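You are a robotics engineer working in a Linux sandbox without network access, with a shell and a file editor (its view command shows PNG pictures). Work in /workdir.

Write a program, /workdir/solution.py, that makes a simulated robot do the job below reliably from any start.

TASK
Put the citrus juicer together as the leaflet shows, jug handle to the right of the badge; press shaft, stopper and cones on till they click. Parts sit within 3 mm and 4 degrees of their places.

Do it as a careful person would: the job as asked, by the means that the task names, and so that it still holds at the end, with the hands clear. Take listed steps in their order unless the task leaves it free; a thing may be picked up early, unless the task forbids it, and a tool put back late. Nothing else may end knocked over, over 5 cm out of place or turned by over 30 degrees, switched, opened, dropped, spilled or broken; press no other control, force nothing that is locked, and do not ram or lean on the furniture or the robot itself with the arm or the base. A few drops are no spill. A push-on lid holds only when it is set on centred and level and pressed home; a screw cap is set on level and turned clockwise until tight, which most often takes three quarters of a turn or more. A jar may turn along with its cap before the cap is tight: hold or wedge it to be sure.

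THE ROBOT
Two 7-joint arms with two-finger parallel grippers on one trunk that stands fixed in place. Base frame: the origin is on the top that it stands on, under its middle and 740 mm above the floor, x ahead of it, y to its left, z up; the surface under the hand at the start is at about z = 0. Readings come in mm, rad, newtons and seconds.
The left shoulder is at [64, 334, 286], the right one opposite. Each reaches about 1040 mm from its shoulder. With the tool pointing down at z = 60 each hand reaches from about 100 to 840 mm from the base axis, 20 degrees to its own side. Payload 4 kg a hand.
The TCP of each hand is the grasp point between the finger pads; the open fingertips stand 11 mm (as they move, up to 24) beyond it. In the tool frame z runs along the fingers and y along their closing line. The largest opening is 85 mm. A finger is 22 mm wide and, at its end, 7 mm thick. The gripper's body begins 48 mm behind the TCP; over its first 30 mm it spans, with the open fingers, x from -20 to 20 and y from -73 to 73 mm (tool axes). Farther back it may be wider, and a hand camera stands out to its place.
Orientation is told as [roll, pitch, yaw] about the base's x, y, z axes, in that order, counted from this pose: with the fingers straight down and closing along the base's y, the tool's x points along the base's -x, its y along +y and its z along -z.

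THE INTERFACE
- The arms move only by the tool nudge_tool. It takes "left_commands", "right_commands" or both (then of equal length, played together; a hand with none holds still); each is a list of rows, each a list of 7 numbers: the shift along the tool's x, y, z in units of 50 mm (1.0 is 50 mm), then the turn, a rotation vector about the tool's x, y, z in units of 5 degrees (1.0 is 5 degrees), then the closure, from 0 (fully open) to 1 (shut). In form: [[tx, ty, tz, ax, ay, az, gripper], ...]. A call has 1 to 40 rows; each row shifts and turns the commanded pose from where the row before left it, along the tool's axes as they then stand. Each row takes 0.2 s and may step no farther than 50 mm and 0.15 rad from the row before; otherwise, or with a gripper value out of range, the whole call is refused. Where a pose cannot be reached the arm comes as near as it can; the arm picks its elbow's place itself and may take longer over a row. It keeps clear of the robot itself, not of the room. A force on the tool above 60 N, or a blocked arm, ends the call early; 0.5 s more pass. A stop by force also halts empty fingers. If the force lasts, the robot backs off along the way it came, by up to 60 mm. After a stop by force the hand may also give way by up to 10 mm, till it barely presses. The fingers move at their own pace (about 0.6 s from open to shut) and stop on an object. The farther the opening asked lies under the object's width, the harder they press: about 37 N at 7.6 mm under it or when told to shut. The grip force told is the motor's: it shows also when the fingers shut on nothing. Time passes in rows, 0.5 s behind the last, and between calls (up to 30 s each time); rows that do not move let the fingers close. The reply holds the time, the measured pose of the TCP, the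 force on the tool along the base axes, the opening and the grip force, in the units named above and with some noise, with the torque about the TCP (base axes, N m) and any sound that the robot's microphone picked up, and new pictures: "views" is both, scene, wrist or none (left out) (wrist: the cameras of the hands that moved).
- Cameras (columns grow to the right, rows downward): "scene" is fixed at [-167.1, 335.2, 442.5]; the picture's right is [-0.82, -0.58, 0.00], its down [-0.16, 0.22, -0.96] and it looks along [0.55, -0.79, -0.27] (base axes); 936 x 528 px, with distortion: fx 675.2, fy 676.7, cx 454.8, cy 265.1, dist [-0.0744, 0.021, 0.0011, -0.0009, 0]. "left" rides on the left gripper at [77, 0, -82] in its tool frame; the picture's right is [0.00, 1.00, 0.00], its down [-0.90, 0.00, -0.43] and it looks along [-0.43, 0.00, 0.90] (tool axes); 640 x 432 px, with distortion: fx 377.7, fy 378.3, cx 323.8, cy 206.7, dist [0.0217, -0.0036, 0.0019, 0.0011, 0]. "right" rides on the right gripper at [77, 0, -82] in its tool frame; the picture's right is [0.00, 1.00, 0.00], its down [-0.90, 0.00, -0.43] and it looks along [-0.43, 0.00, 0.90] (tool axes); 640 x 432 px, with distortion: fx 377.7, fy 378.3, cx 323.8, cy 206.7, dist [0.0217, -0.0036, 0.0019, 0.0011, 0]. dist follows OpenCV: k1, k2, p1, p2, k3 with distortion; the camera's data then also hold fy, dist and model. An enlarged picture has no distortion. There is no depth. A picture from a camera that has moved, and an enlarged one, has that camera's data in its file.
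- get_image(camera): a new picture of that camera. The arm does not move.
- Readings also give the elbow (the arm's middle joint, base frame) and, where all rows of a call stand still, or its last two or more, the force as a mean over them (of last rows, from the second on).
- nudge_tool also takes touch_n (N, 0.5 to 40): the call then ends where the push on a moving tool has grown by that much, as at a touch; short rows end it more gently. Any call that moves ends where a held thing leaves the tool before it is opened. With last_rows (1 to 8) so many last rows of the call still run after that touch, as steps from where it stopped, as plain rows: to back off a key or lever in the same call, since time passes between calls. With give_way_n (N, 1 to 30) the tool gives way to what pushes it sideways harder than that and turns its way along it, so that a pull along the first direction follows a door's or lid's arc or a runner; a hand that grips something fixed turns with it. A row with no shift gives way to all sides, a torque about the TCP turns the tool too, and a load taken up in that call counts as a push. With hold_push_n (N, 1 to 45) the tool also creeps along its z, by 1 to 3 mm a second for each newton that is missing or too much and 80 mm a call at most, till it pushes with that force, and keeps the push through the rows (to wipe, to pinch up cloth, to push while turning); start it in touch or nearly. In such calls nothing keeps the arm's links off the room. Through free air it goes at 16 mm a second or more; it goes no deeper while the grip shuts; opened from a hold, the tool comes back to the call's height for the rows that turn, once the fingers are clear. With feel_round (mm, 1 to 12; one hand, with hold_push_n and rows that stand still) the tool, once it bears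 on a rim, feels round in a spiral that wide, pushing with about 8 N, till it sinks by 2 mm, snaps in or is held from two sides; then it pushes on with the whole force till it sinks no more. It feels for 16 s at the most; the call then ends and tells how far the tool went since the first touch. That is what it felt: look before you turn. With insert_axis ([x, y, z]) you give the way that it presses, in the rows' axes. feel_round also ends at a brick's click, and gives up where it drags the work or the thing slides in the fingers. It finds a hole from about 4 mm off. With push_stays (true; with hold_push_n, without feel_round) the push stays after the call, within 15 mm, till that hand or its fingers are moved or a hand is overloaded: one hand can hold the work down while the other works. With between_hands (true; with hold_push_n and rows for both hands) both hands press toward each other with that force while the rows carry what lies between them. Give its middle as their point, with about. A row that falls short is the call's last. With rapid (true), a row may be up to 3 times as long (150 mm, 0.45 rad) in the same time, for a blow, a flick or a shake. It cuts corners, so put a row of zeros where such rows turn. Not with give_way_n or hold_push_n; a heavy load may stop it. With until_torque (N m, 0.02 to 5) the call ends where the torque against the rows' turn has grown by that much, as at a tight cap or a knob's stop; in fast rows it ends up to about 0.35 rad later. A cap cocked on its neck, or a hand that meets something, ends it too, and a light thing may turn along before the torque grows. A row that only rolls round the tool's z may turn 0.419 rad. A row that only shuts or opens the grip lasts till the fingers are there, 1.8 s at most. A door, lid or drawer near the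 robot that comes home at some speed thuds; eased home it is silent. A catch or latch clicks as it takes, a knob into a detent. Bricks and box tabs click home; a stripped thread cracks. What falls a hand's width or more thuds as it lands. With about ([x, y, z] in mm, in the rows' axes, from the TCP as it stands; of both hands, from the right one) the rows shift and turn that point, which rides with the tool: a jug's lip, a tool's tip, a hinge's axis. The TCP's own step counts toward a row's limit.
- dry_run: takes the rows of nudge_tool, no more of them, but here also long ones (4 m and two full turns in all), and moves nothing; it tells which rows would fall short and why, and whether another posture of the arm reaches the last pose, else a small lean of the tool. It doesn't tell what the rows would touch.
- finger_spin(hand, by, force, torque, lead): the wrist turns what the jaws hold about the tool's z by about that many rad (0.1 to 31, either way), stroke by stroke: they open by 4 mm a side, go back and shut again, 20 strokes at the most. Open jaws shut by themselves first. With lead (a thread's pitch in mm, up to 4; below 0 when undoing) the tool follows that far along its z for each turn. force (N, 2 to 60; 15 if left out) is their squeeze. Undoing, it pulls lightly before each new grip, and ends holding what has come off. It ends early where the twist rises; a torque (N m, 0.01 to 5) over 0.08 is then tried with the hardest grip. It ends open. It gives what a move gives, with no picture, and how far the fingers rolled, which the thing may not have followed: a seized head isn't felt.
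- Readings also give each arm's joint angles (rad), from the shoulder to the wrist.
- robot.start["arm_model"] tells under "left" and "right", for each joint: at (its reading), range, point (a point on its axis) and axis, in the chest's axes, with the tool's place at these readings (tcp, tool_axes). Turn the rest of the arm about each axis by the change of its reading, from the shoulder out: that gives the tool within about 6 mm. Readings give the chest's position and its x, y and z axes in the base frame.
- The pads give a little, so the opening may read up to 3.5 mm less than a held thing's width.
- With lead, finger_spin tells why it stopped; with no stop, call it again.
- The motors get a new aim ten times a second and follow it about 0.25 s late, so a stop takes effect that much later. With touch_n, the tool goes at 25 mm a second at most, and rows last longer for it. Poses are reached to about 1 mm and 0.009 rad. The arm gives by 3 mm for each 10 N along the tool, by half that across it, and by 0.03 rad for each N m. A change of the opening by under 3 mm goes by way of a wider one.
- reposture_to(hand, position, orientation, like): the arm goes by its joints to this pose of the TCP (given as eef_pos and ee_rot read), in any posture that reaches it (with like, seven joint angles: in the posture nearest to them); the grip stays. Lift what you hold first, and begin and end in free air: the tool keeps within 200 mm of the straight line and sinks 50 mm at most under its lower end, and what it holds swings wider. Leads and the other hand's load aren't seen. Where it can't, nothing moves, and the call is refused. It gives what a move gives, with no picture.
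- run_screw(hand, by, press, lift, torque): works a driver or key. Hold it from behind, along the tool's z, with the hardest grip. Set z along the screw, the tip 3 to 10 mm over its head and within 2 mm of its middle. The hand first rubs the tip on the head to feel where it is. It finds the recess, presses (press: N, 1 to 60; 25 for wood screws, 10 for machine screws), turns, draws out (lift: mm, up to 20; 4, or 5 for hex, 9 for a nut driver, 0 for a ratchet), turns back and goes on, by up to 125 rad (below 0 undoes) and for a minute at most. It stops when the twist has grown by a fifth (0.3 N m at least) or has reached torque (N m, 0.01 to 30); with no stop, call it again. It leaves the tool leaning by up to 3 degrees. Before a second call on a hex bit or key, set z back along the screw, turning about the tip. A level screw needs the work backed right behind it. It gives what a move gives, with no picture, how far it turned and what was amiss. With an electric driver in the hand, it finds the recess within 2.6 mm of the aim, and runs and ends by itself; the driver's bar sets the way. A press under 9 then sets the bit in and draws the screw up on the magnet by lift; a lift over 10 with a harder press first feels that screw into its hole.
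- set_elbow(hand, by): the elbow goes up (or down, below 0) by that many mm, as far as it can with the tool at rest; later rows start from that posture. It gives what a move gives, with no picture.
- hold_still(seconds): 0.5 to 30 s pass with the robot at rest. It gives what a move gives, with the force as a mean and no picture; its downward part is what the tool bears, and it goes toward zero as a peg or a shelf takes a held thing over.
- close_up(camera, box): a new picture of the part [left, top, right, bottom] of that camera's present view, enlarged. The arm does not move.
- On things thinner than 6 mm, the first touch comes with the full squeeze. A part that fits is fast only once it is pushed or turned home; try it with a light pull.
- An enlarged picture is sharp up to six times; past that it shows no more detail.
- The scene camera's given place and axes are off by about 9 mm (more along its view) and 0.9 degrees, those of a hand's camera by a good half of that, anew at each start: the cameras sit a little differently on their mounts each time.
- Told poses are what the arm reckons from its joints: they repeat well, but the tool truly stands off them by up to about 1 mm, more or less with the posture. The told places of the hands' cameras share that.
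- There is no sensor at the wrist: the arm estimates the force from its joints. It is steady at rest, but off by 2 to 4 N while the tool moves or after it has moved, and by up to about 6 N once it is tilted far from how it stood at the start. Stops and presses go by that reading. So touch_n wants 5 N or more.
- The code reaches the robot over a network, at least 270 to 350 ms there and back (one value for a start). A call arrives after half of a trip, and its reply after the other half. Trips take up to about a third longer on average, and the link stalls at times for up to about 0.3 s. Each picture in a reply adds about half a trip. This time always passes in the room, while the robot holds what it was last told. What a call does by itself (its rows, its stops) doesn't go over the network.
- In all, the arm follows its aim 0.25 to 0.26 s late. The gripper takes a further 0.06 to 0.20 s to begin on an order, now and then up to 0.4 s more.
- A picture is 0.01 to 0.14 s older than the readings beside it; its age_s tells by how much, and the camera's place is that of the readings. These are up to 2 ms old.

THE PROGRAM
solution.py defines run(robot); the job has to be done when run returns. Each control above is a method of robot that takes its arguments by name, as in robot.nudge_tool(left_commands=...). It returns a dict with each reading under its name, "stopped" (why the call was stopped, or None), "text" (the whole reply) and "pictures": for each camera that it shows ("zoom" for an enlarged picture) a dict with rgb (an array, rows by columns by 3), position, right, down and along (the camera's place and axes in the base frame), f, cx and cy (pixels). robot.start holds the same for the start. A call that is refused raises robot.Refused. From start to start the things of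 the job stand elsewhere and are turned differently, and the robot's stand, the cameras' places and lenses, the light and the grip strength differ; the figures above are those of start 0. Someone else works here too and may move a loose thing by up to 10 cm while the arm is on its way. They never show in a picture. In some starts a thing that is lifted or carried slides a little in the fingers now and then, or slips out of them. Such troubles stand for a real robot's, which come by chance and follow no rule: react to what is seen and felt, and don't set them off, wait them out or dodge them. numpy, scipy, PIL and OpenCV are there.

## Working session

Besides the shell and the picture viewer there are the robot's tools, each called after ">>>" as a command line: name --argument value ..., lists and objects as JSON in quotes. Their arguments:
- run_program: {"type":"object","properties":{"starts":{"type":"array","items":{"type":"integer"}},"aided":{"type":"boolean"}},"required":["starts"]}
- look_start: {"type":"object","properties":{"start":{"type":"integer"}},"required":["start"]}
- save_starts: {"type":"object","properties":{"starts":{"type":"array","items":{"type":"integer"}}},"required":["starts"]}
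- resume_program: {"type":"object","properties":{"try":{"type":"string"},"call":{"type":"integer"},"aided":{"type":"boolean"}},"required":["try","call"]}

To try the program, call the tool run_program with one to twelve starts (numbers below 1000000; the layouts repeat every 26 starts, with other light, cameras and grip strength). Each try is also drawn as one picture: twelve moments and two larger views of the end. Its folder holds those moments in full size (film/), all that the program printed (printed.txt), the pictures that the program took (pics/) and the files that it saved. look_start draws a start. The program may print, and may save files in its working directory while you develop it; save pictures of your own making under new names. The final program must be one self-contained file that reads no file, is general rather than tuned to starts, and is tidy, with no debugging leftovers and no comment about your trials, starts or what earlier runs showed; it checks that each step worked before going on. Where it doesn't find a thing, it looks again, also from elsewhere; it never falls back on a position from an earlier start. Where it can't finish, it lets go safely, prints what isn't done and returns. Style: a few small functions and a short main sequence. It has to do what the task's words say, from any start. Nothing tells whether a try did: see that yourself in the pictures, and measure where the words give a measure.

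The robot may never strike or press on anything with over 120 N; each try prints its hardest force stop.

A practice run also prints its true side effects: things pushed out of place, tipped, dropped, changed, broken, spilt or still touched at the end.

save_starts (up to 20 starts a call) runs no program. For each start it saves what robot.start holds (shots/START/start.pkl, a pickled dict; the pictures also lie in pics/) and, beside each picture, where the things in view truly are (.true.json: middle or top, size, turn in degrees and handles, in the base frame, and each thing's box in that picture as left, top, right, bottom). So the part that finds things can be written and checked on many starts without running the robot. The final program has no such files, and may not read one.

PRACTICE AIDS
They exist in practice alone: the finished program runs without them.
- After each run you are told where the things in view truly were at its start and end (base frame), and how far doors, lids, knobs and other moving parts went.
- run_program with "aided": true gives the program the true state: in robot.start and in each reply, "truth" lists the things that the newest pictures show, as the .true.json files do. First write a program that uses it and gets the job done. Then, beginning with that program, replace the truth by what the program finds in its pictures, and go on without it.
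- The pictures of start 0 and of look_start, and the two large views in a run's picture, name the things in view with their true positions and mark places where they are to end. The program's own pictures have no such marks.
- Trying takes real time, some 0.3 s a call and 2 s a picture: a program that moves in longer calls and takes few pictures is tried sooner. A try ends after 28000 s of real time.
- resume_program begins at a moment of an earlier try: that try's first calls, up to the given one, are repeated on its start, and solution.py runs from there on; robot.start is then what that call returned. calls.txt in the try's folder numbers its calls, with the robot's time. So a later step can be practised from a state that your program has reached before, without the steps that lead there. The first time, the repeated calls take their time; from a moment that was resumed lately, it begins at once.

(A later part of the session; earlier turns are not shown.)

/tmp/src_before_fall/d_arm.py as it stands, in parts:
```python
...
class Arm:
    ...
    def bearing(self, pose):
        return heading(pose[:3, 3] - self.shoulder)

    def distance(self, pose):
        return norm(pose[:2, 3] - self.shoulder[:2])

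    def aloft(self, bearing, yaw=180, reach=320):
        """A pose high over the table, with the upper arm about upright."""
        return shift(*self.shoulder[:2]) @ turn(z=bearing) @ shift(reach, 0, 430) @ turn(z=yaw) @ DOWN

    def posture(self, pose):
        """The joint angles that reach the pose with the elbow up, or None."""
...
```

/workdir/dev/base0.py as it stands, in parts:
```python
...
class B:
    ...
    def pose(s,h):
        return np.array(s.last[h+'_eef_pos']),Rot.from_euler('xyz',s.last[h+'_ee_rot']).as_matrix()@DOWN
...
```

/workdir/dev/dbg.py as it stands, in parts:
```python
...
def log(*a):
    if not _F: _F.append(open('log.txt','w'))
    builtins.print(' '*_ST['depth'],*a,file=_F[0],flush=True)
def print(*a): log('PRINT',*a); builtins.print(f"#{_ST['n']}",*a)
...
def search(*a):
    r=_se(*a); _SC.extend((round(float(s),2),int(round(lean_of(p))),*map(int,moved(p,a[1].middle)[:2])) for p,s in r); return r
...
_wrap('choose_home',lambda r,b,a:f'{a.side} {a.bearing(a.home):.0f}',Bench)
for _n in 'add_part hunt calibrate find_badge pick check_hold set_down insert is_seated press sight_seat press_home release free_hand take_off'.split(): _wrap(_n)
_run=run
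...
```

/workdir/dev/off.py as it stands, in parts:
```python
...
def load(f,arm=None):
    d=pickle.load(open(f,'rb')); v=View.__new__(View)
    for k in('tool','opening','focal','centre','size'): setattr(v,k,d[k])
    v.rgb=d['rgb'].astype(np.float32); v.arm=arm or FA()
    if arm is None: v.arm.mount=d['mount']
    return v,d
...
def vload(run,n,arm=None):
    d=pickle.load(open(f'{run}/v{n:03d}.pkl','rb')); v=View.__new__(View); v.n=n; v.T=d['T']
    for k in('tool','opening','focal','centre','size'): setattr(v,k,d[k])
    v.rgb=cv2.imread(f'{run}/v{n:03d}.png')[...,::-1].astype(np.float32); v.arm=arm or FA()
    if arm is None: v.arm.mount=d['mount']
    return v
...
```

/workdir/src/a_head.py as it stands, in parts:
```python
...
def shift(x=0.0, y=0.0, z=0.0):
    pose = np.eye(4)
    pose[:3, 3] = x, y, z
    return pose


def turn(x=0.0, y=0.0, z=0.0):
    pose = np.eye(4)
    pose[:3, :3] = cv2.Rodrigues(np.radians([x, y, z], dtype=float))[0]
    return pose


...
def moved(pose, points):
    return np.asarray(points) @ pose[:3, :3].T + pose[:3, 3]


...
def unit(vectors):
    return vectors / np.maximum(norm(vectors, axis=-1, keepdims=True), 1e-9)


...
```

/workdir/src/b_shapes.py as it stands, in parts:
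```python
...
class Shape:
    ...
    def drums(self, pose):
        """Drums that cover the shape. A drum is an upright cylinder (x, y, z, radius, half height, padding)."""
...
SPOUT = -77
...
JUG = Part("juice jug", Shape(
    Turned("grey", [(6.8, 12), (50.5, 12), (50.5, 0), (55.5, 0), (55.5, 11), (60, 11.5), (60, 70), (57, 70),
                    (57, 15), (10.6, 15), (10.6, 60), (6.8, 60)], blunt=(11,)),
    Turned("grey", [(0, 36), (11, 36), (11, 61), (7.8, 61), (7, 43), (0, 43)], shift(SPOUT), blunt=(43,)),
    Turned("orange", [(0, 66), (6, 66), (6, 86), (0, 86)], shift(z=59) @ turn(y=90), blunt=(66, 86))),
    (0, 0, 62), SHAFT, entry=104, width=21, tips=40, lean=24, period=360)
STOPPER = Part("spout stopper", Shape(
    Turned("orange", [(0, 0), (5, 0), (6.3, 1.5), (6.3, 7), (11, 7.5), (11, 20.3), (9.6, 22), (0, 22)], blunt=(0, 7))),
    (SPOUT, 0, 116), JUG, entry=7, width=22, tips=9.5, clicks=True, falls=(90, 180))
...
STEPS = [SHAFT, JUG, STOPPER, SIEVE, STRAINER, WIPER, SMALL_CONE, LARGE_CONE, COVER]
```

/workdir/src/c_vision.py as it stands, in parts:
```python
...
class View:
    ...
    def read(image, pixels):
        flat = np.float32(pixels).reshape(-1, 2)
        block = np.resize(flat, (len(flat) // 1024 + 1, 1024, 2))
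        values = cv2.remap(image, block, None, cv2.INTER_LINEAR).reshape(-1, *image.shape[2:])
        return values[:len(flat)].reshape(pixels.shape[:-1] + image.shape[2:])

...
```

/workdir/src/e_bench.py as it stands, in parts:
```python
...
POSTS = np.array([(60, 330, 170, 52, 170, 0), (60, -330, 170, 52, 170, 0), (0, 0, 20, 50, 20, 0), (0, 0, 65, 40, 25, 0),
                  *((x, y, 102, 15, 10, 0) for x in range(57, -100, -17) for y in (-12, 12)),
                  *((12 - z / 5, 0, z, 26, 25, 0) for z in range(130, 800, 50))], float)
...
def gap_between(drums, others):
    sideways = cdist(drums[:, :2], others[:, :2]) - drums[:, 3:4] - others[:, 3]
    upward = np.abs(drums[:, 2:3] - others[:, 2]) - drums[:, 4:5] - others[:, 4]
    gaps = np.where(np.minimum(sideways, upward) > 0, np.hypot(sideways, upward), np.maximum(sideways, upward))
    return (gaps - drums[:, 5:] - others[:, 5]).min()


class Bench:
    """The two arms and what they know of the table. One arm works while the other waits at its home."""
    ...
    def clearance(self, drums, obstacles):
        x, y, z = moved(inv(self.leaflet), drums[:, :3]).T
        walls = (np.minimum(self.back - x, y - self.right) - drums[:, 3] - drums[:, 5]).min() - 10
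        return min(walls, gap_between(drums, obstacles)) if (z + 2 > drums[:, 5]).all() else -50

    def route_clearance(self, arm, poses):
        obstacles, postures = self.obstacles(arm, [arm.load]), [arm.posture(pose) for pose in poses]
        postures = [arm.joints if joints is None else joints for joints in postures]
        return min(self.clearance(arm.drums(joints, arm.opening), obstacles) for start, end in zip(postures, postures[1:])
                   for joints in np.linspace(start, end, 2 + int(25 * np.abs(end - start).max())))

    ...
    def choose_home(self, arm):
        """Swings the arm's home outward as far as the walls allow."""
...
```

```bash
cd /workdir && grep -E "juice jug|juicer base|^ *> add_part|PRINT" runs/048_start42/log.txt | grep -E "add_part|fit|PRINT" | sed 's/  */ /g; s/\[ /[/g' | sed -E 's/ d \[.*sup/ sup/' | cut -c1-170 | head -40
```

```text
 fit v23 juicer base [173.9 -14.9 1.5] sup 0.94 e 0.85 before [-1. -1.5 3. ] y115.0 t0.0/0 after [-0.8 -1.7 1.5] y115.0 t0.6/0 (0.1s)
 fit v25 juicer base [175.8 -15.4 2.2] sup 0.94 e 0.91 before [0.5 -1.5 3. ] y115.0 t0.0/0 after [0.8 -2. 2.2] y115.0 t0.6/0 (0.1s)
 fit v27 juicer base [176.7 -12.6 1.5] sup 1.00 e 0.88 before [2. 0. 3.] y115.0 t0.0/0 after [1.5 0.6 1.5] y115.0 t0.5/0 (0.1s)
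 fit v29 juicer base [176.8 -10. 0.9] sup 0.98 e 0.88 before [0.5 3. -3. ] y115.0 t0.0/0 after [1.4 2.8 0.9] y115.0 t0.7/0 (0.0s)
 fit v31 juicer base [174.5 -11.5 2. ] sup 0.91 e 0.86 before [-1. 1.5 0. ] y115.0 t0.0/0 after [-0.7 1.4 2. ] y115.0 t0.4/0 (0.1s)
 fit v33 juicer base [172.4 -11.3 0.7] sup 0.94 e 0.90 before [-2.5 1.5 0. ] y115.0 t0.0/0 after [-2.6 1.7 0.7] y115.0 t0.1/0 (0.1s)
 fit v35 juicer base [172.7 -13.7 1.9] sup 0.92 e 0.85 before [-2.5 -1.5 0. ] y115.0 t0.0/0 after [-2.2 -0.7 1.9] y115.0 t0.2/0 (0.1s)
 fit_mount left juicer base 7 views sup [0.85, 0.95, 0.89, 0.98, 0.77, 0.88, 0.84] [-0.1 -2.1 -0.1] [-0.11, 0.49, 0.18] (0.2s)
 fit v23 juicer base [173.5 -12.7 0.8] sup 0.94 e 0.85 before [-0.5 0.1 0. ] y115.0 t0.0/0 after [-1.5 0.4 0.8] y115.0 t0.1/0 (0.1s)
 fit v25 juicer base [174.2 -12.9 0.8] sup 0.95 e 0.91 before [-0.5 0.1 0. ] y115.0 t0.0/0 after [-0.9 0.2 0.8] y115.0 t0.2/0 (0.1s)
 fit v27 juicer base [174.6 -13.4 1.1] sup 1.00 e 0.88 before [-0.5 0.1 0. ] y115.0 t0.0/0 after [-0.4 -0.4 1.1] y115.0 t0.1/0 (0.1s)
 fit v29 juicer base [174.6 -12.2 0.6] sup 0.96 e 0.88 before [-0.5 0.1 0. ] y115.0 t0.0/0 after [-0.4 0.6 0.6] y115.0 t0.4/0 (0.0s)
 fit v31 juicer base [175. -13.7 1.1] sup 0.91 e 0.86 before [-0.5 0.1 0. ] y115.0 t0.0/0 after [-0.1 -0.7 1.1] y115.0 t0.1/0 (0.1s)
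 fit v33 juicer base [175.1 -12.6 1. ] sup 0.93 e 0.90 before [-0.5 0.1 0. ] y115.0 t0.0/0 after [-0.1 0.6 1. ] y115.0 t0.3/0 (0.1s)
 fit v35 juicer base [174.8 -12.8 1.2] sup 0.93 e 0.85 before [-0.5 0.1 0. ] y115.0 t0.0/0 after [-0.3 0.3 1.2] y115.0 t0.3/0 (0.1s)
 fit_mount left juicer base 7 views sup [0.83, 0.95, 0.89, 0.97, 0.76, 0.89, 0.82] [-0.1 -2.2 -0.2] [-0.13, 0.49, 0.19] (0.2s)
 fit v48 juicer base [173.8 -12.4 0. ] sup 0.84 e 0.80 before [-1. 0.8 -0. ] y-2.1 t0.0/0 after [-1.2 0.6 -0. ] y-2.1 t0.0/0 (0.1s)
 fit v48 juicer base [173.8 -12.4 0. ] sup 0.84 e 0.82 before [-1.2 0.6 -0. ] y-0.6 t0.0/0 after [-1.2 0.6 -0. ] y0.1 t0.0/0 (0.1s)
 > add_part drive shaft
 fit v50 juicer base [174.6 -13.1 0. ] sup 0.94 e 0.90 before [-0.4 0.6 -0. ] y0.1 t0.0/0 after [-0.4 -0.1 -0. ] y0.1 t0.0/0 (0.1s)
 fit v51 juicer base [174.8 -13.1 0. ] sup 0.92 e 0.72 before [-0.4 -0.1 -0. ] y0.1 t0.0/0 after [-0.2 -0.1 -0. ] y0.1 t0.0/0 (0.1s)
 fit v66 juicer base [173.9 -13. 0. ] sup 0.96 e 0.87 before [-1.2 0.7 -0. ] y0.1 t0.0/0 after [-1.1 0. -0. ] y0.1 t0.0/0 (0.1s)
 fit v79 juicer base [173.9 -13.2 0. ] sup 0.92 e 0.86 before [-0.4 0. -0. ] y0.1 t0.0/0 after [-1.1 -0.2 -0. ] y0.1 t0.0/0 (0.1s)
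 > add_part juice jug
 fit v108 juicer base [174.4 -12.9 0. ] sup 0.94 e 0.88 before [-0.3 0.6 -0. ] y0.1 t0.0/0 after [-0.6 0.1 -0. ] y0.1 t0.0/0 (0.1s)
 fit v113 juice jug [208.3 -303.5 0. ] sup 0.89 e 0.79 before [0.6 1.1 0. ] y-0.6 t0.0/0 after [0.4 0.8 0. ] y-0.6 t0.0/0 (0.1s)
 fit v113 juice jug [208.4 -303.6 0. ] sup 0.92 e 0.80 before [0.5 0.8 0. ] y0.2 t0.0/0 after [0.6 0.7 0. ] y0.0 t0.0/0 (0.1s)
 fit v116 juice jug [208.4 -304.4 0. ] sup 0.85 e 0.75 before [0.6 -0.1 0. ] y0.0 t0.0/0 after [0.7 -0.1 0. ] y0.0 t0.0/0 (0.1s)
 fit v116 juice jug [208.5 -304.4 0. ] sup 0.85 e 0.75 before [0.7 -0.1 0. ] y0.0 t0.0/0 after [0.7 -0.1 0. ] y0.0 t0.0/0 (0.1s)
 fit v119 juice jug [209.1 -304.7 0. ] sup 0.74 e 0.56 before [0.4 -0.1 0. ] y0.0 t0.0/0 after [0.3 -0.4 0. ] y0.0 t0.0/0 (0.1s)
 fit v119 juice jug [209. -304.7 0. ] sup 0.75 e 0.56 before [0.3 -0.4 0. ] y0.0 t0.0/0 after [0.2 -0.4 0. ] y0.1 t0.0/0 (0.1s)
 fit v119 juice jug [209. -304.7 0. ] sup 0.75 e 0.56 before [0.2 -0.4 0. ] y0.1 t0.0/0 after [0.2 -0.4 0. ] y0.1 t0.0/0 (0.1s)
 fit v119 juice jug [208.8 -304.4 1.5] sup 0.88 e 0.64 before [0.2 -0.4 0. ] y0.1 t0.0/0 after [0.1 -0.3 1.4] y-0.1 t0.4/0 (0.1s)
 fit v123 juice jug [174.6 -12.5 184.1] sup 0.83 e 0.56 before [0.1 0.2 0.1] y-2.3 t0.2/0 after [0.1 0.3 0.1] y-2.0 t0.2/0 (0.1s)
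 fit v123 juice jug [174.6 -12.3 185.7] sup 0.88 e 0.59 before [0.1 0.3 0.1] y-2.0 t0.2/0 after [0.1 0.3 1.6] y-2.1 t0.5/0 (0.1s)
 fit v130 juice jug [174.3 -13. 64.1] sup 0.78 e 0.48 before [0.1 -0.3 0.1] y-1.1 t0.2/0 after [0. -0.3 0.1] y-1.1 t0.2/0 (0.1s)
 fit v130 juice jug [174.2 -12.3 65.1] sup 0.84 e 0.49 before [0. -0.3 0.1] y-1.1 t0.2/0 after [-0. 0. 1.] y-1.2 t0.8/0 (0.1s)
 fit v137 juice jug [174.8 -12.6 62. ] sup 0.91 e 0.77 before [0.2 -0.2 -0. ] y0.6 t0.0/0 after [0.5 0.2 -0. ] y0.5 t0.0/0 (0.1s)
 fit v137 juice jug [174.9 -12.2 62.3] sup 0.99 e 0.82 before [0.5 0.2 -0. ] y0.5 t0.0/0 after [0.5 0.2 0.3] y0.5 t0.7/0 (0.1s)
 > add_part spout stopper
```

```bash
cd /workdir; grep -E "TRUTH moved (juice jug|spout)|^ *> add_part|PRINT|END" runs/048_start42/log.txt | sed 's/  */ /g; s/\[ /[/g' | cut -c1-170 | head -40; python - <<'E'
import glob,pickle
last=None
for f in sorted(glob.glob('/workdir/runs/048_start42/v*.pkl')):
    T=pickle.load(open(f,'rb'))['T']; j=T.get('juice jug')
    s=j and (j['yaw'],j['centre'])
    if s!=last: print(f[-8:-4],s)
    last=s
E
```

```text
 > add_part drive shaft
 > add_part juice jug
 > add_part spout stopper
 > add_part fine juice sieve
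 > add_part pulp strainer
 PRINT ['heard: pop'] pulp strainer
 > add_part pulp wiper
 > add_part small reamer cone
 > add_part large reamer cone
 > add_part dust cover
 END drive shaft [-0. 0. 0.] 0 0
 END juice jug [-0.3 0.3 0. ] 3.0 0
 END spout stopper [-0.5 -4.1 0. ] 0 0
 END fine juice sieve [-1.8 -0.8 0.5] 0 0
 END pulp strainer [-0.5 -1.3 0.1] 0 0
 END pulp wiper [-0. 0. 0.] 0.0 0
 END small reamer cone [-0. 0. 0.2] 0 0
 END large reamer cone [-0. 0. 1.] 0 0
 END dust cover [-0.5 -1.3 -0.5] 0 0
 PRINT BAD ['jug 0.4 3 0', 'stopper 4.2 0 0']
v002 (-88.0, [208.0, -310.0, 35.0])
v119 (-88.0, [209.0, -310.0, 35.0])
v123 (-115.0, [172.0, -18.0, 219.0])
v130 (-113.0, [172.0, -18.0, 99.0])
v136 (-114.0, [172.0, -18.0, 97.0])
v162 (-113.0, [172.0, -18.0, 97.0])
v195 (-112.0, [173.0, -18.0, 97.0])
```

```bash
cd /workdir && sed -n '/#438 /,/#448 /p' runs/048_start37/log.txt | sed 's/  */ /g; s/\[ /[/g' | cut -c1-220; grep -E '#(19|20|21|22) ' runs/048_start35/log.txt | cut -c1-200
```

```text
 #19 t47 rep r [373.5, -267.1, 429.7] [ 0.  -0.1 47.4] F [-0.7, 0.1, -0.8] w 85.2 0.1  
  #21 t60 nud l [348.0, 191.0, 430.1] [  0.   -0.2 -61.6] F [0.4, 0.4, -1.0] w 85.2 0.0  
  #22 t62 nud l [347.9, 191.0, 470.2] [  0.   -0.2 -61.6] F [1.0, 0.4, -1.4] w 85.2 0.1  
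```

```bash
cd /workdir && grep -h "END spout" runs/04[78]_*/log.txt | tr -d '\n' | sed 's/END spout stopper//g; s/  */ /g'; echo; sed -n '/add_part large/,/#448 /p' runs/048_start37/log.txt | grep -E "fit|sight_load|#44|off" | sed 's/  */ /g; s/\[ /[/g; s/t0.0\/0//g' | cut -c1-200; echo; grep -E '^ *#' runs/048_start35/log.txt | head -12 | cut -c1-120; grep -E "PRINT" runs/04[78]_*/log.txt | grep pop | sed 's/.*pop..//' | sort | uniq -c
```

```text
 [ 1. -1. 0.] 0 0 [-0.4 -1.9 0. ] 0 0 [-0.5 1. 0. ] 0 0 [-0.4 -1.7 0. ] 0 0 [-0.3 -0.6 0. ] 0 0 [-0.2 -0.7 0. ] 0 0 [-0.1 0. 0. ] 0 0 [-0.2 -0.5 0. ] 0 0 [0.1 1.6 0. ] 0 0 [ 105.8 173.8 -116. ] 0 0 [ 0.1 -0.3 0. ] 0 0 [-1. 1.4 0. ] 0 0 [-0.2 0.4 0. ] 0 0 [-0.1 0.7 0. ] 0 0 [-0.2 -1. 0. ] 0 0 [ 1. -1.3 0. ] 0 0 [-0.5 -4.1 0. ] 0 0
 fit v422 juicer base [310.4 -164.5 0. ] d [0.3 0.8 0. ] [0. 0. -0.] sup 0.83 e 0.79 before [0.7 -0.2 0. ] y-0.0  after [1.4 -0.5 0. ] y-0.0  (0.5s)
 fit v423 small reamer cone [309.3 -164. 147. ] d [-0.5 -1.1 0. ] [0. 0. -0.] sup 0.94 e 0.87 before [1.4 -0.5 -0.2]  after [0.3 -0. -0.2]  (0.1s)
 fit v427 large reamer cone [560.7 -489.5 0. ] d [-1. -0.2 0. ] [0. 0. 0.] sup 0.90 e 0.84 before [1.8 -0.2 -1. ]  after [0.7 -0.5 -1. ]  (0.0s)
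 fit v430 large reamer cone [560.4 -489.4 0. ] d [-0.3 0.1 0. ] [0. 0. 0.] sup 0.89 e 0.79 before [0.7 -0.5 -1. ]  after [0.4 -0.4 -1. ]  (0.0s)
 fit v433 large reamer cone [560.1 -489.1 0. ] d [-0.3 -0.5 0. ] [0. 0. 0.] sup 0.80 e 0.57 before [0.4 0.4 -1. ]  after [0.1 -0.1 -1. ]  (0.0s)
 fit v433 large reamer cone [560.2 -489.2 0.1] d [0.1 -0. 0.1] [-0.2 -0.3 -0. ] sup 0.78 e 0.56 before [0.1 -0.1 -1. ]  after [0. -0.1 -0.9] t0.4/0 (0.0s)
 sight_load v433 true slide [-0. -0.1 -1. ] tilt 0 yaw 0.0 (0.0s)
 fit v437 large reamer cone [308.3 -164.9 203. ] d [-0.9 0.1 -0.2] [1.1 1.4 0.1] sup 0.75 e 0.62 before [-0.3 -0.1 -1.8] t0.3/0 after [0.1 -0.5 -2. ] t1.9/0 (0.0s)
 sight_load v437 true slide [0.1 0.3 -0.3] tilt 0 yaw 0.0 (0.1s)
 fit v438 juicer base [309.8 -164.1 0. ] d [0.4 0.1 0. ] [0. 0. -0.] sup 0.82 e 0.78 before [0.7 0.2 0. ] y-0.0  after [0.8 -0.1 0. ] y-0.0  (0.5s)
 #440 t848 nud r [309.9, -164.1, 214.9] [-0.1 0. -92. ] F [-1.1, 2.8, 0.3] w 58.1 20.7 
 #441 t851 nud r [309.5, -164.2, 206.9] [-0.2 0. -92. ] F [-0.6, 3.5, -0.4] w 58.1 21.1 {'touch_n': 7} 
 #442 t859 nud r [309.2, -164.0, 175.3] [-0.1 0. -92. ] F [0.4, 2.2, -0.9] w 58.1 20.4 {'touch_n': 7} 
 fit v443 large reamer cone [309. -164.2 154.8] d [-0.2 -0. 2.1] [-0.5 2.7 -0. ] sup 0.93 e 0.64 before [0.1 -0. -2.4] t0.3/0 after [0.2 1. -0.2] t2.6/0 (0.0s)
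 sight_load v443 true slide [0. -0.1 -2.4] tilt 0 yaw 0.0 (0.1s)
 #444 t861 nud r [309.7, -163.8, 179.5] [-0.1 0. -92. ] F [0.1, 1.9, -2.1] w 58.1 20.8 
 #445 t862 nud r [310.5, -163.7, 179.3] [-0.2 0. -92. ] F [-0.5, 1.3, -1.7] w 58.1 20.6 
 #446 t864 nud r [310.3, -164.5, 173.0] [-0.2 0. -92. ] F [-1.0, 1.3, 0.4] w 58.1 21.0 {'touch_n': 7} ['heard: pop']
 fit v447 large reamer cone [310.2 -164.5 152.5] d [-0. -0. 1.1] [-0.6 1.1 -0. ] sup 0.89 e 0.61 before [0.2 -0.5 -1.6] t0.3/0 after [0.1 0. -0.5] t1.1/0 (0.0s)
 sight_load v447 true slide [0.5 -0.3 -0.6] tilt 0 yaw 0.0 (0.1s)
 #448 t866 nud r [310.4, -164.4, 173.2] [-0.1 0. -91.5] F [-1.3, 0.8, -0.1] w 70.0 0.1 

 #1 t2 rep l [348.0, 191.4, 430.3] [-0.2  0.1 10.4] F [0.1, -0.4, -0.5] w 85.2 0.0  
 #3 t8 rep l [348.1, 191.2, 430.1] [-0.1  0.1 82.3] F [1.9, 0.4, -1.5] w 85.2 0.0  
 #5 t13 rep l [348.0, 191.2, 429.8] [  0.2   0.  154.3] F [1.3, 0.8, -0.6] w 85.2 0.0  
 #7 t18 rep l [347.6, 191.0, 430.5] [   0.1    0.1 -133.7] F [0.8, -0.3, -1.3] w 85.2 0.0  
 #9 t23 rep l [348.0, 191.0, 430.1] [  0.   -0.2 -61.6] F [1.1, 0.5, -0.7] w 85.2 0.1  
 #11 t26 rep r [373.9, -267.3, 430.4] [  0.1   0.2 -24.6] F [0.1, -0.6, -1.4] w 85.2 0.0  
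 #13 t32 rep r [373.9, -267.2, 429.7] [ -0.2   0.2 -96.6] F [-0.2, 0.8, -1.2] w 85.2 0.1  
 #15 t37 rep r [373.8, -267.2, 430.0] [  -0.2    0.  -168.6] F [0.0, 0.5, -1.2] w 85.2 0.1  
 #17 t42 rep r [373.6, -267.1, 429.7] [  0.1  -0.2 119.5] F [-1.5, -0.6, -1.3] w 85.2 0.0  
 #19 t47 rep r [373.5, -267.1, 429.7] [ 0.  -0.1 47.4] F [-0.7, 0.1, -0.8] w 85.2 0.1  
  #21 t60 nud l [348.0, 191.0, 430.1] [  0.   -0.2 -61.6] F [0.4, 0.4, -1.0] w 85.2 0.0  
  #22 t62 nud l [347.9, 191.0, 470.2] [  0.   -0.2 -61.6] F [1.0, 0.4, -1.4] w 85.2 0.1  
      1  juice jug
      1  large reamer cone
      9  pulp strainer
      4  pulp wiper
      1  small reamer cone
```

```bash
cd /workdir && cat > /tmp/t1.py <<'E'
exec(open('/workdir/dev/off.py').read())
st=pickle.load(open(sorted(glob.glob('/workdir/shots/9/start.pkl'))[0],'rb'))
class R: start=st
b=Bench(R); b.leaflet=shift(455.1,85.9)@turn(z=45.3); b.front,b.back,b.right=-600,190,-600
a=b.arms[0]; print(a.home[:3,3],a.bearing(a.home))
for be in range(-26,30,10):
    d=a.drums(a.posture(a.aloft(be)),85); x,y,z=moved(inv(b.leaflet),d[:,:3]).T
    print(be,b.clearance(d,POSTS),(b.back-x-d[:,5]).min(),gap_between(d,POSTS))
for arm in b.arms: b.choose_home(arm); print(arm.bearing(arm.home))
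for yaw in range(36,360,36):
    p=a.aloft(-26,yaw); print(yaw,a.posture(p).round(2),b.route_clearance(a,[p,p]))
E
python /tmp/t1.py; sed -n '/note_table/,/#22/p' runs/048_start35/log.txt | cut -c1-150
```

```text
[311.04 131.55 430.  ] -38.32663021575619
-26 111.62111800169976 121.62111800169976 271.9917766580196
-16 55.761191383080245 65.76119138308025 271.9917766580196
-6 4.087047976669851 14.08704797666985 271.99177665801966
4 -41.60308616037889 -31.603086160378894 271.9917766580196
14 -83.08735420535595 -73.08735420535595 271.9917766580196
24 -114.13477798135807 -104.13477798135807 271.99177665801955
-13.326630215756184
-68.01411412163249
36 [-0.45  0.02  0.    1.45  0.    1.68  2.51] 123.80893852061627
72 [-0.45  0.02  0.    1.45  0.    1.68  1.88] 123.80893852061621
108 [-0.45  0.02  0.    1.45  0.    1.68  1.26] 123.80893852061621
144 [-0.45  0.02  0.    1.45  0.    1.68  0.63] 111.08648748467584
180 [-0.45  0.02  0.    1.45  0.    1.68  0.  ] 111.54297315378568
216 [-0.45  0.02  0.    1.45  0.    1.68 -0.63] 90.88565613404313
252 [-0.45  0.02  0.    1.45  0.    1.68 -1.26] 75.81505820845916
288 [-0.45  0.02  0.    1.45  0.    1.68 -1.88] 92.06333569262836
324 [-0.45  0.02  0.    1.45  0.    1.68 -2.51] 111.08648748467579
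 note_table -600 190 -600 (0.0s)
 facing -132.8 2.60 T ([317.0, -447.0, 35.0], -126.0, 0, [0.0, 70.0]) (0.1s)
 facing 67.2 3.64 T ([342.0, -40.0, 8.0], 70.0, 0, [0.0, 16.0]) (0.1s)
 take_stock v20 False shaft [-2.  4.  0.] t0.0/0 | jug [ 4.6 -5.2 -0. ] y-6.8 t0.0/0 | stopper [-5.5  7.   0. ] t0.0/0 | sieve [ 6.   2.5 -0.5] t0.0/0
 choose_home left -26 (0.0s)
 choose_home right -69 (0.0s)
 > calibrate right
 PRINT Setback: there is no free way for the hand
 > free_hand
  #21 t60 nud l [348.0, 191.0, 430.1] [  0.   -0.2 -61.6] F [0.4, 0.4, -1.0] w 85.2 0.0  
  #22 t62 nud l [347.9, 191.0, 470.2] [  0.   -0.2 -61.6] F [1.0, 0.4, -1.4] w 85.2 0.1  
```

```bash
cd /workdir && for f in runs/0{27,28,29,47,48}_*/log.txt; do echo -n "$(echo $f | sed 's/.*start//; s/.log.txt//'):$(grep -h note_table $f | awk '{print $2,$3,$4}') | "; done; python dev/pics.py runs/048_start35:2 runs/048_start35:4 runs/048_start35:6 runs/048_start35:8 runs/048_start35:10 runs/048_start35:12 2>&1 | tail -3; cat dev/pics.py
```

```text
2:-590 190 -550 | 3:-590 200 -550 | 4:-590 190 -550 | 5:-600 180 -560 | 7:-580 180 -540 | 8:-600 200 -640 | 0: | 17:-590 200 -570 | 2:-590 190 -550 | 21:-590 190 -530 | 3:-590 200 -550 | 4:-590 190 -550 | 5:-600 180 -550 | 26:-580 200 -530 | 27:-580 190 -540 | 28:-580 190 -540 | 29:-590 190 -540 | 30:-590 190 -560 | 31:-610 170 -570 | 32:-580 180 -530 | 33:-610 190 -540 | 34:-590 190 -660 | 35:-600 190 -600 | 36:-610 190 -540 | 37:-600 180 -540 | 38:-600 190 -540 | 39:-600 200 -540 | 40:-600 200 -590 | 41:-590 210 -550 | 42:-590 180 -520 |                                                                                 ~~~~~~~~~~^^^^^^^^^^^^^^^^^^^^^^^^^^^^^^^^^^^^^^^^^^^
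cv2.error: OpenCV(4.12.0) /io/opencv/modules/imgproc/src/resize.cpp:4208: error: (-215:Assertion failed) !ssize.empty() in function 'resize'

import sys,cv2,numpy as np
ims=[]
for a in sys.argv[1:]:
    r,n=a.split(':'); im=cv2.imread(f'/workdir/runs/{r}/v{int(n):03d}.png'); im=cv2.resize(im,(480,324),interpolation=cv2.INTER_AREA); cv2.putText(im,a,(5,18),0,.6,(255,255,255),2); ims.append(im)
c=min(3,len(ims)); ims+=[ims[0]*0]*(-len(ims)%c)
cv2.imwrite('/workdir/dev/v.png',np.vstack([np.hstack(ims[i:i+c]) for i in range(0,len(ims),c)]))
```

```bash
cd /workdir && python dev/pics.py 048_start35:2 048_start35:4 048_start35:6 048_start35:8 048_start35:10 048_start35:12 && echo ok
```

```text
ok
```

View /workdir/dev/v.png

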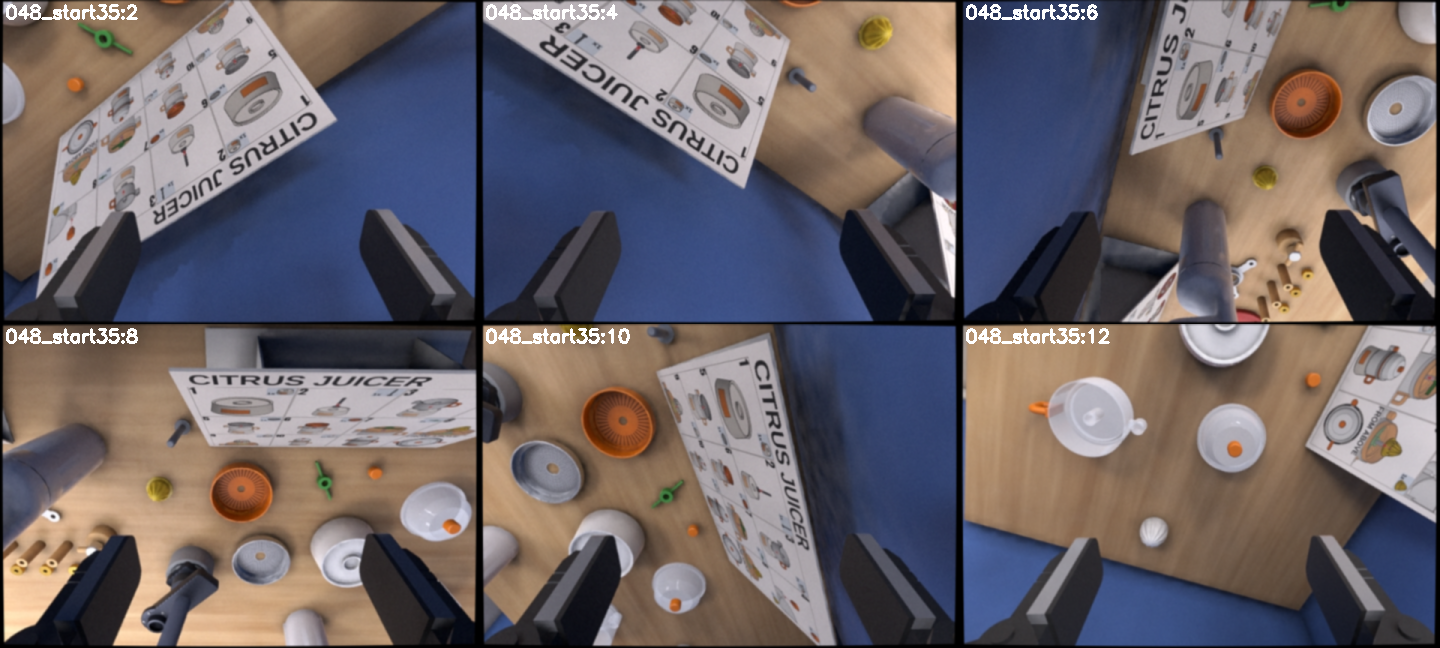

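```bash
cd /workdir && ls shots | sort -n | tr '\n' ' '; cat > /tmp/t1.py <<'E'
exec(open('/workdir/dev/off.py').read())
import json
for s in sorted(map(int,os.listdir('/workdir/shots'))):
    st=pickle.load(open(f'/workdir/shots/{s}/start.pkl','rb'))
    class R: start=st
    b=Bench(R); L=None
    for f in glob.glob(f'/workdir/shots/{s}/pics/*.true.json'):
        d=json.load(open(f)); d=d if isinstance(d,list) else d.get('things',d)
        for t in d:
            if 'leaflet' in t['name']: L=t
    out=f'{s}'
    for a in b.arms:
        out+=f" | {a.side[0]} d{a.distance(a.pose):.0f} b{a.bearing(a.pose):.0f} z{a.pose[2,3]:.0f}"
        if L:
            b.leaflet=shift(*L['centre'][:2])@turn(z=L['yaw']+90)@shift(-96.5); b.back,b.right=190,-2000
            c=lambda r:min(b.clearance(a.drums(a.posture(a.aloft(a.bearing(a.home),y,r)),85),POSTS+[0,0,-900,0,0,0]) for y in range(36,360,18))
            out+=f" now{b.clearance(a.drums(a.joints,85),POSTS+[0,0,-900,0,0,0]):.0f} sw{c(320):.0f}"
    print(out)
E
python /tmp/t1.py; ls runs/048_start35; head -5 runs/048_start35/calls.txt
```

```text
0 1 2 3 4 5 6 7 8 9 10 11 12 13 14 15 16 17 18 19 20 21 22 23 24 25 0 | l d543 b-43 z372 now203 sw313 | r d476 b-72 z297 now296 sw446
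1 | l d378 b-37 z373 now224 sw291 | r d398 b5 z344 now232 sw228
2 | l d533 b-41 z374 now88 sw61 | r d404 b-15 z355 now167 sw390
3 | l d469 b38 z320 now105 sw243 | r d495 b51 z330 now242 sw294
4 | l d434 b-11 z311 now152 sw233 | r d424 b27 z298 now145 sw262
5 | l d525 b-40 z373 now150 sw303 | r d347 b-90 z367 now547 sw545
6 | l d552 b-44 z372 now221 sw315 | r d409 b-25 z354 now181 sw264
7 | l d614 b-38 z291 now-13 sw5 | r d334 b-19 z356 now320 sw370
8 | l d557 b-45 z372 now142 sw322 | r d364 b-20 z300 now236 sw238
9 | l d389 b-38 z338 now-29 sw45 | r d409 b7 z363 now528 sw296
10 | l d390 b15 z312 now220 sw253 | r d472 b48 z346 now281 sw339
11 | l d405 b-24 z346 now173 sw256 | r d420 b9 z264 now193 sw232
12 | l d548 b-44 z373 | r d475 b-72 z287
13 | l d408 b28 z324 now183 sw264 | r d483 b49 z328 now283 sw339
14 | l d595 b-36 z302 now55 sw291 | r d456 b-27 z320 now128 sw266
15 | l d406 b28 z272 now185 sw269 | r d470 b48 z289 now281 sw335
16 | l d383 b15 z270 now158 sw154 | r d463 b47 z304 now192 sw236
17 | l d360 b17 z286 now190 sw152 | r d448 b45 z360 now181 sw223
18 | l d365 b30 z366 now184 sw219 | r d493 b51 z242 now224 sw294
19 | l d550 b-44 z363 now226 sw317 | r d339 b-35 z347 now285 sw295
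20 | l d379 b29 z308 now225 sw280 | r d572 b47 z303 now209 sw331
21 | l d527 b-41 z373 now41 sw57 | r d421 b-28 z359 now295 sw452
22 | l d463 b-16 z265 now125 sw251 | r d423 b27 z333 now144 sw266
23 | l d506 b-52 z373 | r d349 b-72 z337
24 | l d470 b26 z320 now108 sw261 | r d466 b47 z282 now275 sw330
25 | l d543 b-43 z372 now204 sw312 | r d350 b-72 z365 now398 sw446
calls.txt
film
film.png
log.txt
pics
printed.txt
solution.py
v002.pkl
v002.png
v004.pkl
v004.png
v006.pkl
v006.png
v008.pkl
v008.png
v010.pkl
v010.png
v012.pkl
v012.png
v014.pkl
v014.png
v016.pkl
v016.png
v018.pkl
v018.png
v020.pkl
v020.png
1 2.5 s reposture_to
2 2.8 s get_image
3 7.6 s reposture_to
4 7.9 s get_image
5 12.7 s reposture_to
```

>>> save_starts --starts '[35,61,87,113,28,33,47]'

```text
shots/35: start.pkl, pics/000_scene.true.json, pics/000_right.true.json, pics/000_left.true.json
shots/61: start.pkl, pics/000_scene.true.json, pics/000_right.true.json, pics/000_left.true.json
shots/87: start.pkl, pics/000_scene.true.json, pics/000_right.true.json, pics/000_left.true.json
shots/113: start.pkl, pics/000_scene.true.json, pics/000_right.true.json, pics/000_left.true.json
shots/28: start.pkl, pics/000_scene.true.json, pics/000_right.true.json, pics/000_left.true.json
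shots/33: start.pkl, pics/000_scene.true.json, pics/000_right.true.json, pics/000_left.true.json
shots/47: start.pkl, pics/000_scene.true.json, pics/000_right.true.json, pics/000_left.true.json
```

```bash
cd /workdir && python /tmp/t1.py | tail -7; python - <<'E'
import cv2,numpy as np
a=cv2.imread('/workdir/shots/35/pics/000_scene.png'); b=cv2.imread('/workdir/shots/35/pics/000_left.png')
import glob; f=sorted(glob.glob('/workdir/runs/048_start35/film/*')); print(f[:3],len(f))
c=cv2.imread(f[2])
r=lambda x:cv2.resize(x,(int(x.shape[1]*330/x.shape[0]),330),interpolation=cv2.INTER_AREA)
cv2.imwrite('/workdir/dev/v.png',np.hstack([r(a),r(b),r(c)]))
E
```

```text
28 | l d593 b-35 z282 now-93 sw28 | r d416 b-27 z357 now256 sw451
33 | l d550 b-44 z372 now64 sw34 | r d472 b-37 z292 now375 sw463
35 | l d417 b-26 z336 now-207 sw-24 | r d434 b11 z293 now406 sw282
47 | l d542 b-43 z373 now90 sw68 | r d441 b-28 z352 now265 sw455
61 | l d408 b-25 z302 now-214 sw-30 | r d369 b19 z356 now500 sw262
87 | l d428 b-27 z294 now-211 sw-15 | r d389 b22 z320 now403 sw254
113 | l d380 b-37 z372 now-36 sw39 | r d428 b10 z308 now427 sw285
['/workdir/runs/048_start35/film/00_0s.png', '/workdir/runs/048_start35/film/01_8s.png', '/workdir/runs/048_start35/film/02_18s.png'] 12
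```

```bash
cd /workdir && cat > /tmp/t2.py <<'E'
exec(open('/workdir/dev/off.py').read())
import re
name=sys.argv[1]
for run in sorted(glob.glob('/workdir/runs/'+sys.argv[2])):
    L=open(run+'/log.txt').read()
    m=re.search(r'> add_part '+name+r'(.*?)(> add_part|END)',L,re.S)
    if not m: continue
    seg=m.group(1); seg=seg[seg.rindex('> insert'):]
    ns=[int(x) for x in re.findall(r'sight_load v(\d+)',seg)]; n2=int(re.search(r'is_seated.*?fit v(\d+)',seg,re.S).group(1))
    D=[pickle.load(open(f'{run}/v{n:03d}.pkl','rb')) for n in (ns[0],ns[-1],n2)]
    R=D[1]['tool'][:3,:3]; c=lambda d,k:np.array(d['T'][k]['centre'])
    rel=lambda d,k:(R.T@(c(d,k)-c(d,'juicer base')))[:2].round(1)
    P=re.findall(r'#\d+ t\d+ nud . \[([^\]]*)\]',seg[:seg.index('is_seated')]); P=np.array([eval(p) for p in P])
    d=(P[-5:-2]-D[1]['tool'][:3,3])@R
    print(run[-7:],'hover',rel(D[0],name),'low',rel(D[1],name),D[1]['T'][name]['tilt'],'end',rel(D[2],name),'below',rel(D[0],sys.argv[3]),rel(D[2],sys.argv[3]),'tcp',d[1].round(1),d[2].round(1),len(ns)-1,'pop' in seg)
E
python /tmp/t2.py 'fine juice sieve' '04[78]_*' 'juice jug' | sed 's/  */ /g; s/\[ /[/g'; python /tmp/t2.py 'pulp strainer' '04[78]_*' 'fine juice sieve' | sed 's/  */ /g; s/\[ /[/g'
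```

```text
start26 hover [-2.6 0.4] low [-1.5 0.7] 1 end [-2.4 0.3] below [-6.7 -2.4] [-6.7 -2.4] tcp [-0.5 0.4 2.6] [-0.5 0.4 2.6] 1 False
start27 hover [-1.7 0.4] low [-1.4 0.5] 1 end [-1.3 0.5] below [-5.5 1.4] [-6.3 2.1] tcp [0.4 0.1 4.3] [0.4 -0. 4.4] 1 False
start28 hover [0.2 0. ] low [0.1 0. ] 1 end [0.1 0. ] below [-5.8 0.1] [-5.8 0.1] tcp [-0.5 0.3 2.3] [-0.5 0.3 2.3] 1 False
start29 hover [35. 1.3] low [21.9 1.3] 0 end [21.5 1.3] below [19.3 -0.6] [19.3 -0.6] tcp [-0.1 0.3 2.3] [-0.2 0.4 2.4] 1 False
start30 hover [0.2 0.6] low [-0.6 0.5] 0 end [0.3 0.9] below [5.4 2. ] [5.4 2. ] tcp [0.1 0.1 2.1] [0.2 0.2 2.1] 1 False
start26 hover [-1.9 1.1] low [-2. 1.] 0 end [-2. 2.] below [-2. 1.] [-2. 1.] tcp [-0.2 0.3 2.5] [-0.2 0.4 2.6] 1 True
start27 hover [-0.8 0.2] low [-0.3 1.2] 0 end [-0.8 0.3] below [-0.8 0.4] [-0.8 0.4] tcp [-0. 0. 2.5] [-0. 0. 2.5] 1 False
start28 hover [0.1 1.7] low [0.8 0.2] 1 end [-0.2 0.5] below [-0.1 0.5] [-0.1 0.5] tcp [-0. 0.2 2.8] [-0. 0.2 2.8] 6 True
start29 hover [-1.5 1.6] low [-0.7 2.2] 0 end [-0.7 2.2] below [-0. 1.5] [-0. 1.5] tcp [-0. 0.4 3.3] [-0. 0.4 3.3] 1 False
start30 hover [1.4 1.7] low [0.5 1.3] 0 end [0.5 1.3] below [0.5 1.3] [0.5 1.3] tcp [-0.2 0.1 2.1] [-0.1 0. 2.2] 1 False
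start31 hover [0. 1.3] low [-0. 1.2] 1 end [0.1 0.2] below [0.1 0.2] [0.1 0.2] tcp [0.2 -0.2 2.4] [0.3 -0.2 2.5] 1 False
start32 hover [0.6 2. ] low [-0.3 1.6] 0 end [0.7 1.7] below [0.8 0.6] [0.8 0.6] tcp [0.4 -0.3 2.6] [0.4 -0.3 2.7] 1 False
start33 hover [0.9 1. ] low [1.4 1.8] 0 end [1.4 1.8] below [0.2 0.1] [0.2 0.1] tcp [0.1 0.2 2.2] [0.2 0.2 2.2] 1 False
start34 hover [-0.5 -1.2] low [-0.3 -1.1] 0 end [-0.3 -1.1] below [-1.3 -1.1] [-1.3 -1.1] tcp [0.1 -0.1 2.4] [0.2 -0.1 2.4] 1 False
start36 hover [0.3 2.4] low [-0.5 2.2] 1 end [-0.5 2.2] below [-0.4 1.2] [-0.4 1.2] tcp [0.1 0.2 2.3] [0.1 0.2 2.4] 1 False
start37 hover [-0.6 1.2] low [-0.6 1.3] 0 end [-0.6 1.3] below [0.8 1.7] [0.8 1.7] tcp [-0. -0.1 2.5] [-0. -0.1 2.5] 1 True
start38 hover [0.7 2.5] low [0.6 3.3] 0 end [0.6 3.3] below [0.5 2.3] [0.5 2.3] tcp [0.2 0.1 2.4] [0.2 0.2 2.4] 1 True
start39 hover [-2.5 1.2] low [-1.4 1.2] 0 end [-2.4 1. ] below [-1.2 0.2] [-0.5 2.3] tcp [0. -0.1 3.1] [-0.2 -0. 3.2] 1 True
start40 hover [0.1 0.9] low [1.1 0.5] 3 end [1.1 0.5] below [-0.2 -0. ] [0.2 0.9] tcp [0.2 -0.3 3.3] [0.2 -0.3 3.4] 3 True
start41 hover [-1.9 2.2] low [-1.6 2.3] 0 end [-1.6 2.3] below [-1. 1.] [-1. 1.] tcp [0.1 0.1 1.8] [0.1 0.1 1.8] 1 True
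start42 hover [-1. 2.7] low [-0.7 2.5] 0 end [-0.7 2.5] below [-1.5 2. ] [-1.5 2. ] tcp [-0.2 -0.3 2.6] [-0.2 -0.3 2.6] 6 TrueTraceback (most recent call last):
  File "/tmp/t2.py", line 9, in <module>
    ns=[int(x) for x in re.findall(r'sight_load v(\d+)',seg)]; n2=int(re.search(r'is_seated.*?fit v(\d+)',seg,re.S).group(1))
                                                                      ^^^^^^^^^^^^^^^^^^^^^^^^^^^^^^^^^^^^^^^^^^^^^^^^^^^
AttributeError: 'NoneType' object has no attribute 'group'
```

```bash
cd /workdir && cat > dev/bias.py <<'E'
exec(open('/workdir/dev/off.py').read())
import re
for p in STEPS:
    name=p.name; H=[]
    for run in sorted(glob.glob('/workdir/runs/'+sys.argv[1])):
        try:
            L=open(run+'/log.txt').read(); seg=re.search(r'> add_part '+name+r'(.*?)(> add_part|END)',L,re.S).group(1); seg=seg[seg.rindex('> insert'):]
            ns=[int(x) for x in re.findall(r'sight_load v(\d+)',seg)]
            d=pickle.load(open(f'{run}/v{ns[0]:03d}.pkl','rb')); R=d['tool'][:3,:3]; T=d['T']
            P=np.array([eval(q) for q in re.findall(r'#\d+ t\d+ nud . \[([^\]]*)\]',seg[:seg.index(f'sight_load v{ns[1]}')])])
            foot=lambda k:moved(shift(*T[k.name]['centre'])@turn(z=T[k.name]['yaw']),(-5.7*(k is JUG),0,0))
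            tgt=moved(shift(*foot(JUG))@turn(z=T[JUG.name]['yaw']),(SPOUT,0,0)) if p is STOPPER else foot(p.onto)
            e=(foot(p)-tgt+P[-1]-d['tool'][:3,3])*(1,1,0); Y=unit(R[:,1]*(1,1,0)); X=np.cross(Y,(0,0,-1))
            if norm(e)<5: H.append([e@X,e@Y,len(ns)-1,'pop' in seg])
        except Exception as x: pass
    H=np.array(H); print(name,len(H),'mean',H[:,:2].mean(0),'sd',H[:,:2].std(0),'feels',(H[:,2]>1).sum(),'pops',H[:,3].sum())
E
python dev/bias.py '04[78]_*'
```

```text
drive shaft 15 mean [ 0.13 -0.15] sd [0.81 0.6 ] feels 0 pops 0.0
juice jug 14 mean [-0.36 -0.11] sd [0.54 0.41] feels 1 pops 1.0
spout stopper 14 mean [0.26 0.13] sd [0.9  0.81] feels 0 pops 0.0
fine juice sieve 13 mean [0.05 0.65] sd [0.69 0.44] feels 0 pops 0.0
pulp strainer 16 mean [0.06 0.6 ] sd [0.73 0.61] feels 3 pops 8.0
pulp wiper 16 mean [-0.24  0.01] sd [0.5  0.57] feels 0 pops 3.0
small reamer cone 15 mean [-0.24 -0.17] sd [0.67 0.62] feels 0 pops 1.0
large reamer cone 15 mean [ 0.02 -0.06] sd [0.34 0.54] feels 1 pops 1.0
dust cover 15 mean [-0.01 -0.21] sd [0.59 0.69] feels 1 pops 0.0
```

```bash
cd /workdir && for f in runs/0{2[0-9],47,48}_*/log.txt; do grep -A14 "PRINT Setback: stopped.*held thing" $f | grep -E "TRUTH moved|PRINT Setback: stopped" | sed "s|^|$(echo $f | cut -c6-16) |; s/  */ /g; s/PRINT Setback.*/SLIP/" | cut -c1-150; done; grep -B2 "PRINT Setback: stopped.*held thing" runs/04[78]_*/log.txt | grep '#' | sed 's/  */ /g' | cut -c1-110
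```

```text
029_start21 SLIP
029_start5/ SLIP
047_start31 SLIP
047_start31 SLIP
047_start31 SLIP
048_start39 SLIP
runs/047_start31/log.txt- #181 t424 rep r [102.6, -908.4, 104.3] [ 0.2 0.2 56.2] F [0.6, -0.4, 0.1] w 0.0 17.3
runs/047_start31/log.txt- #289 t626 rep r [274.0, -460.6, 80.8] [-0.2 0.1 22.1] F [0.7, 0.9, 0.7] w 0.0 16.1 [
runs/047_start31/log.txt- #459 t938 rep r [307.4, -1140.1, 93.0] [ 0.4 36.6 106.6] F [3.3, 0.3, 2.3] w 0.0 16.
runs/048_start39/log.txt- #53 t130 rep r [411.8, 144.7, 137.7] [ -0.2 0.1 -96.7] F [1.4, -0.5, -0.6] w 0.0 22.
```

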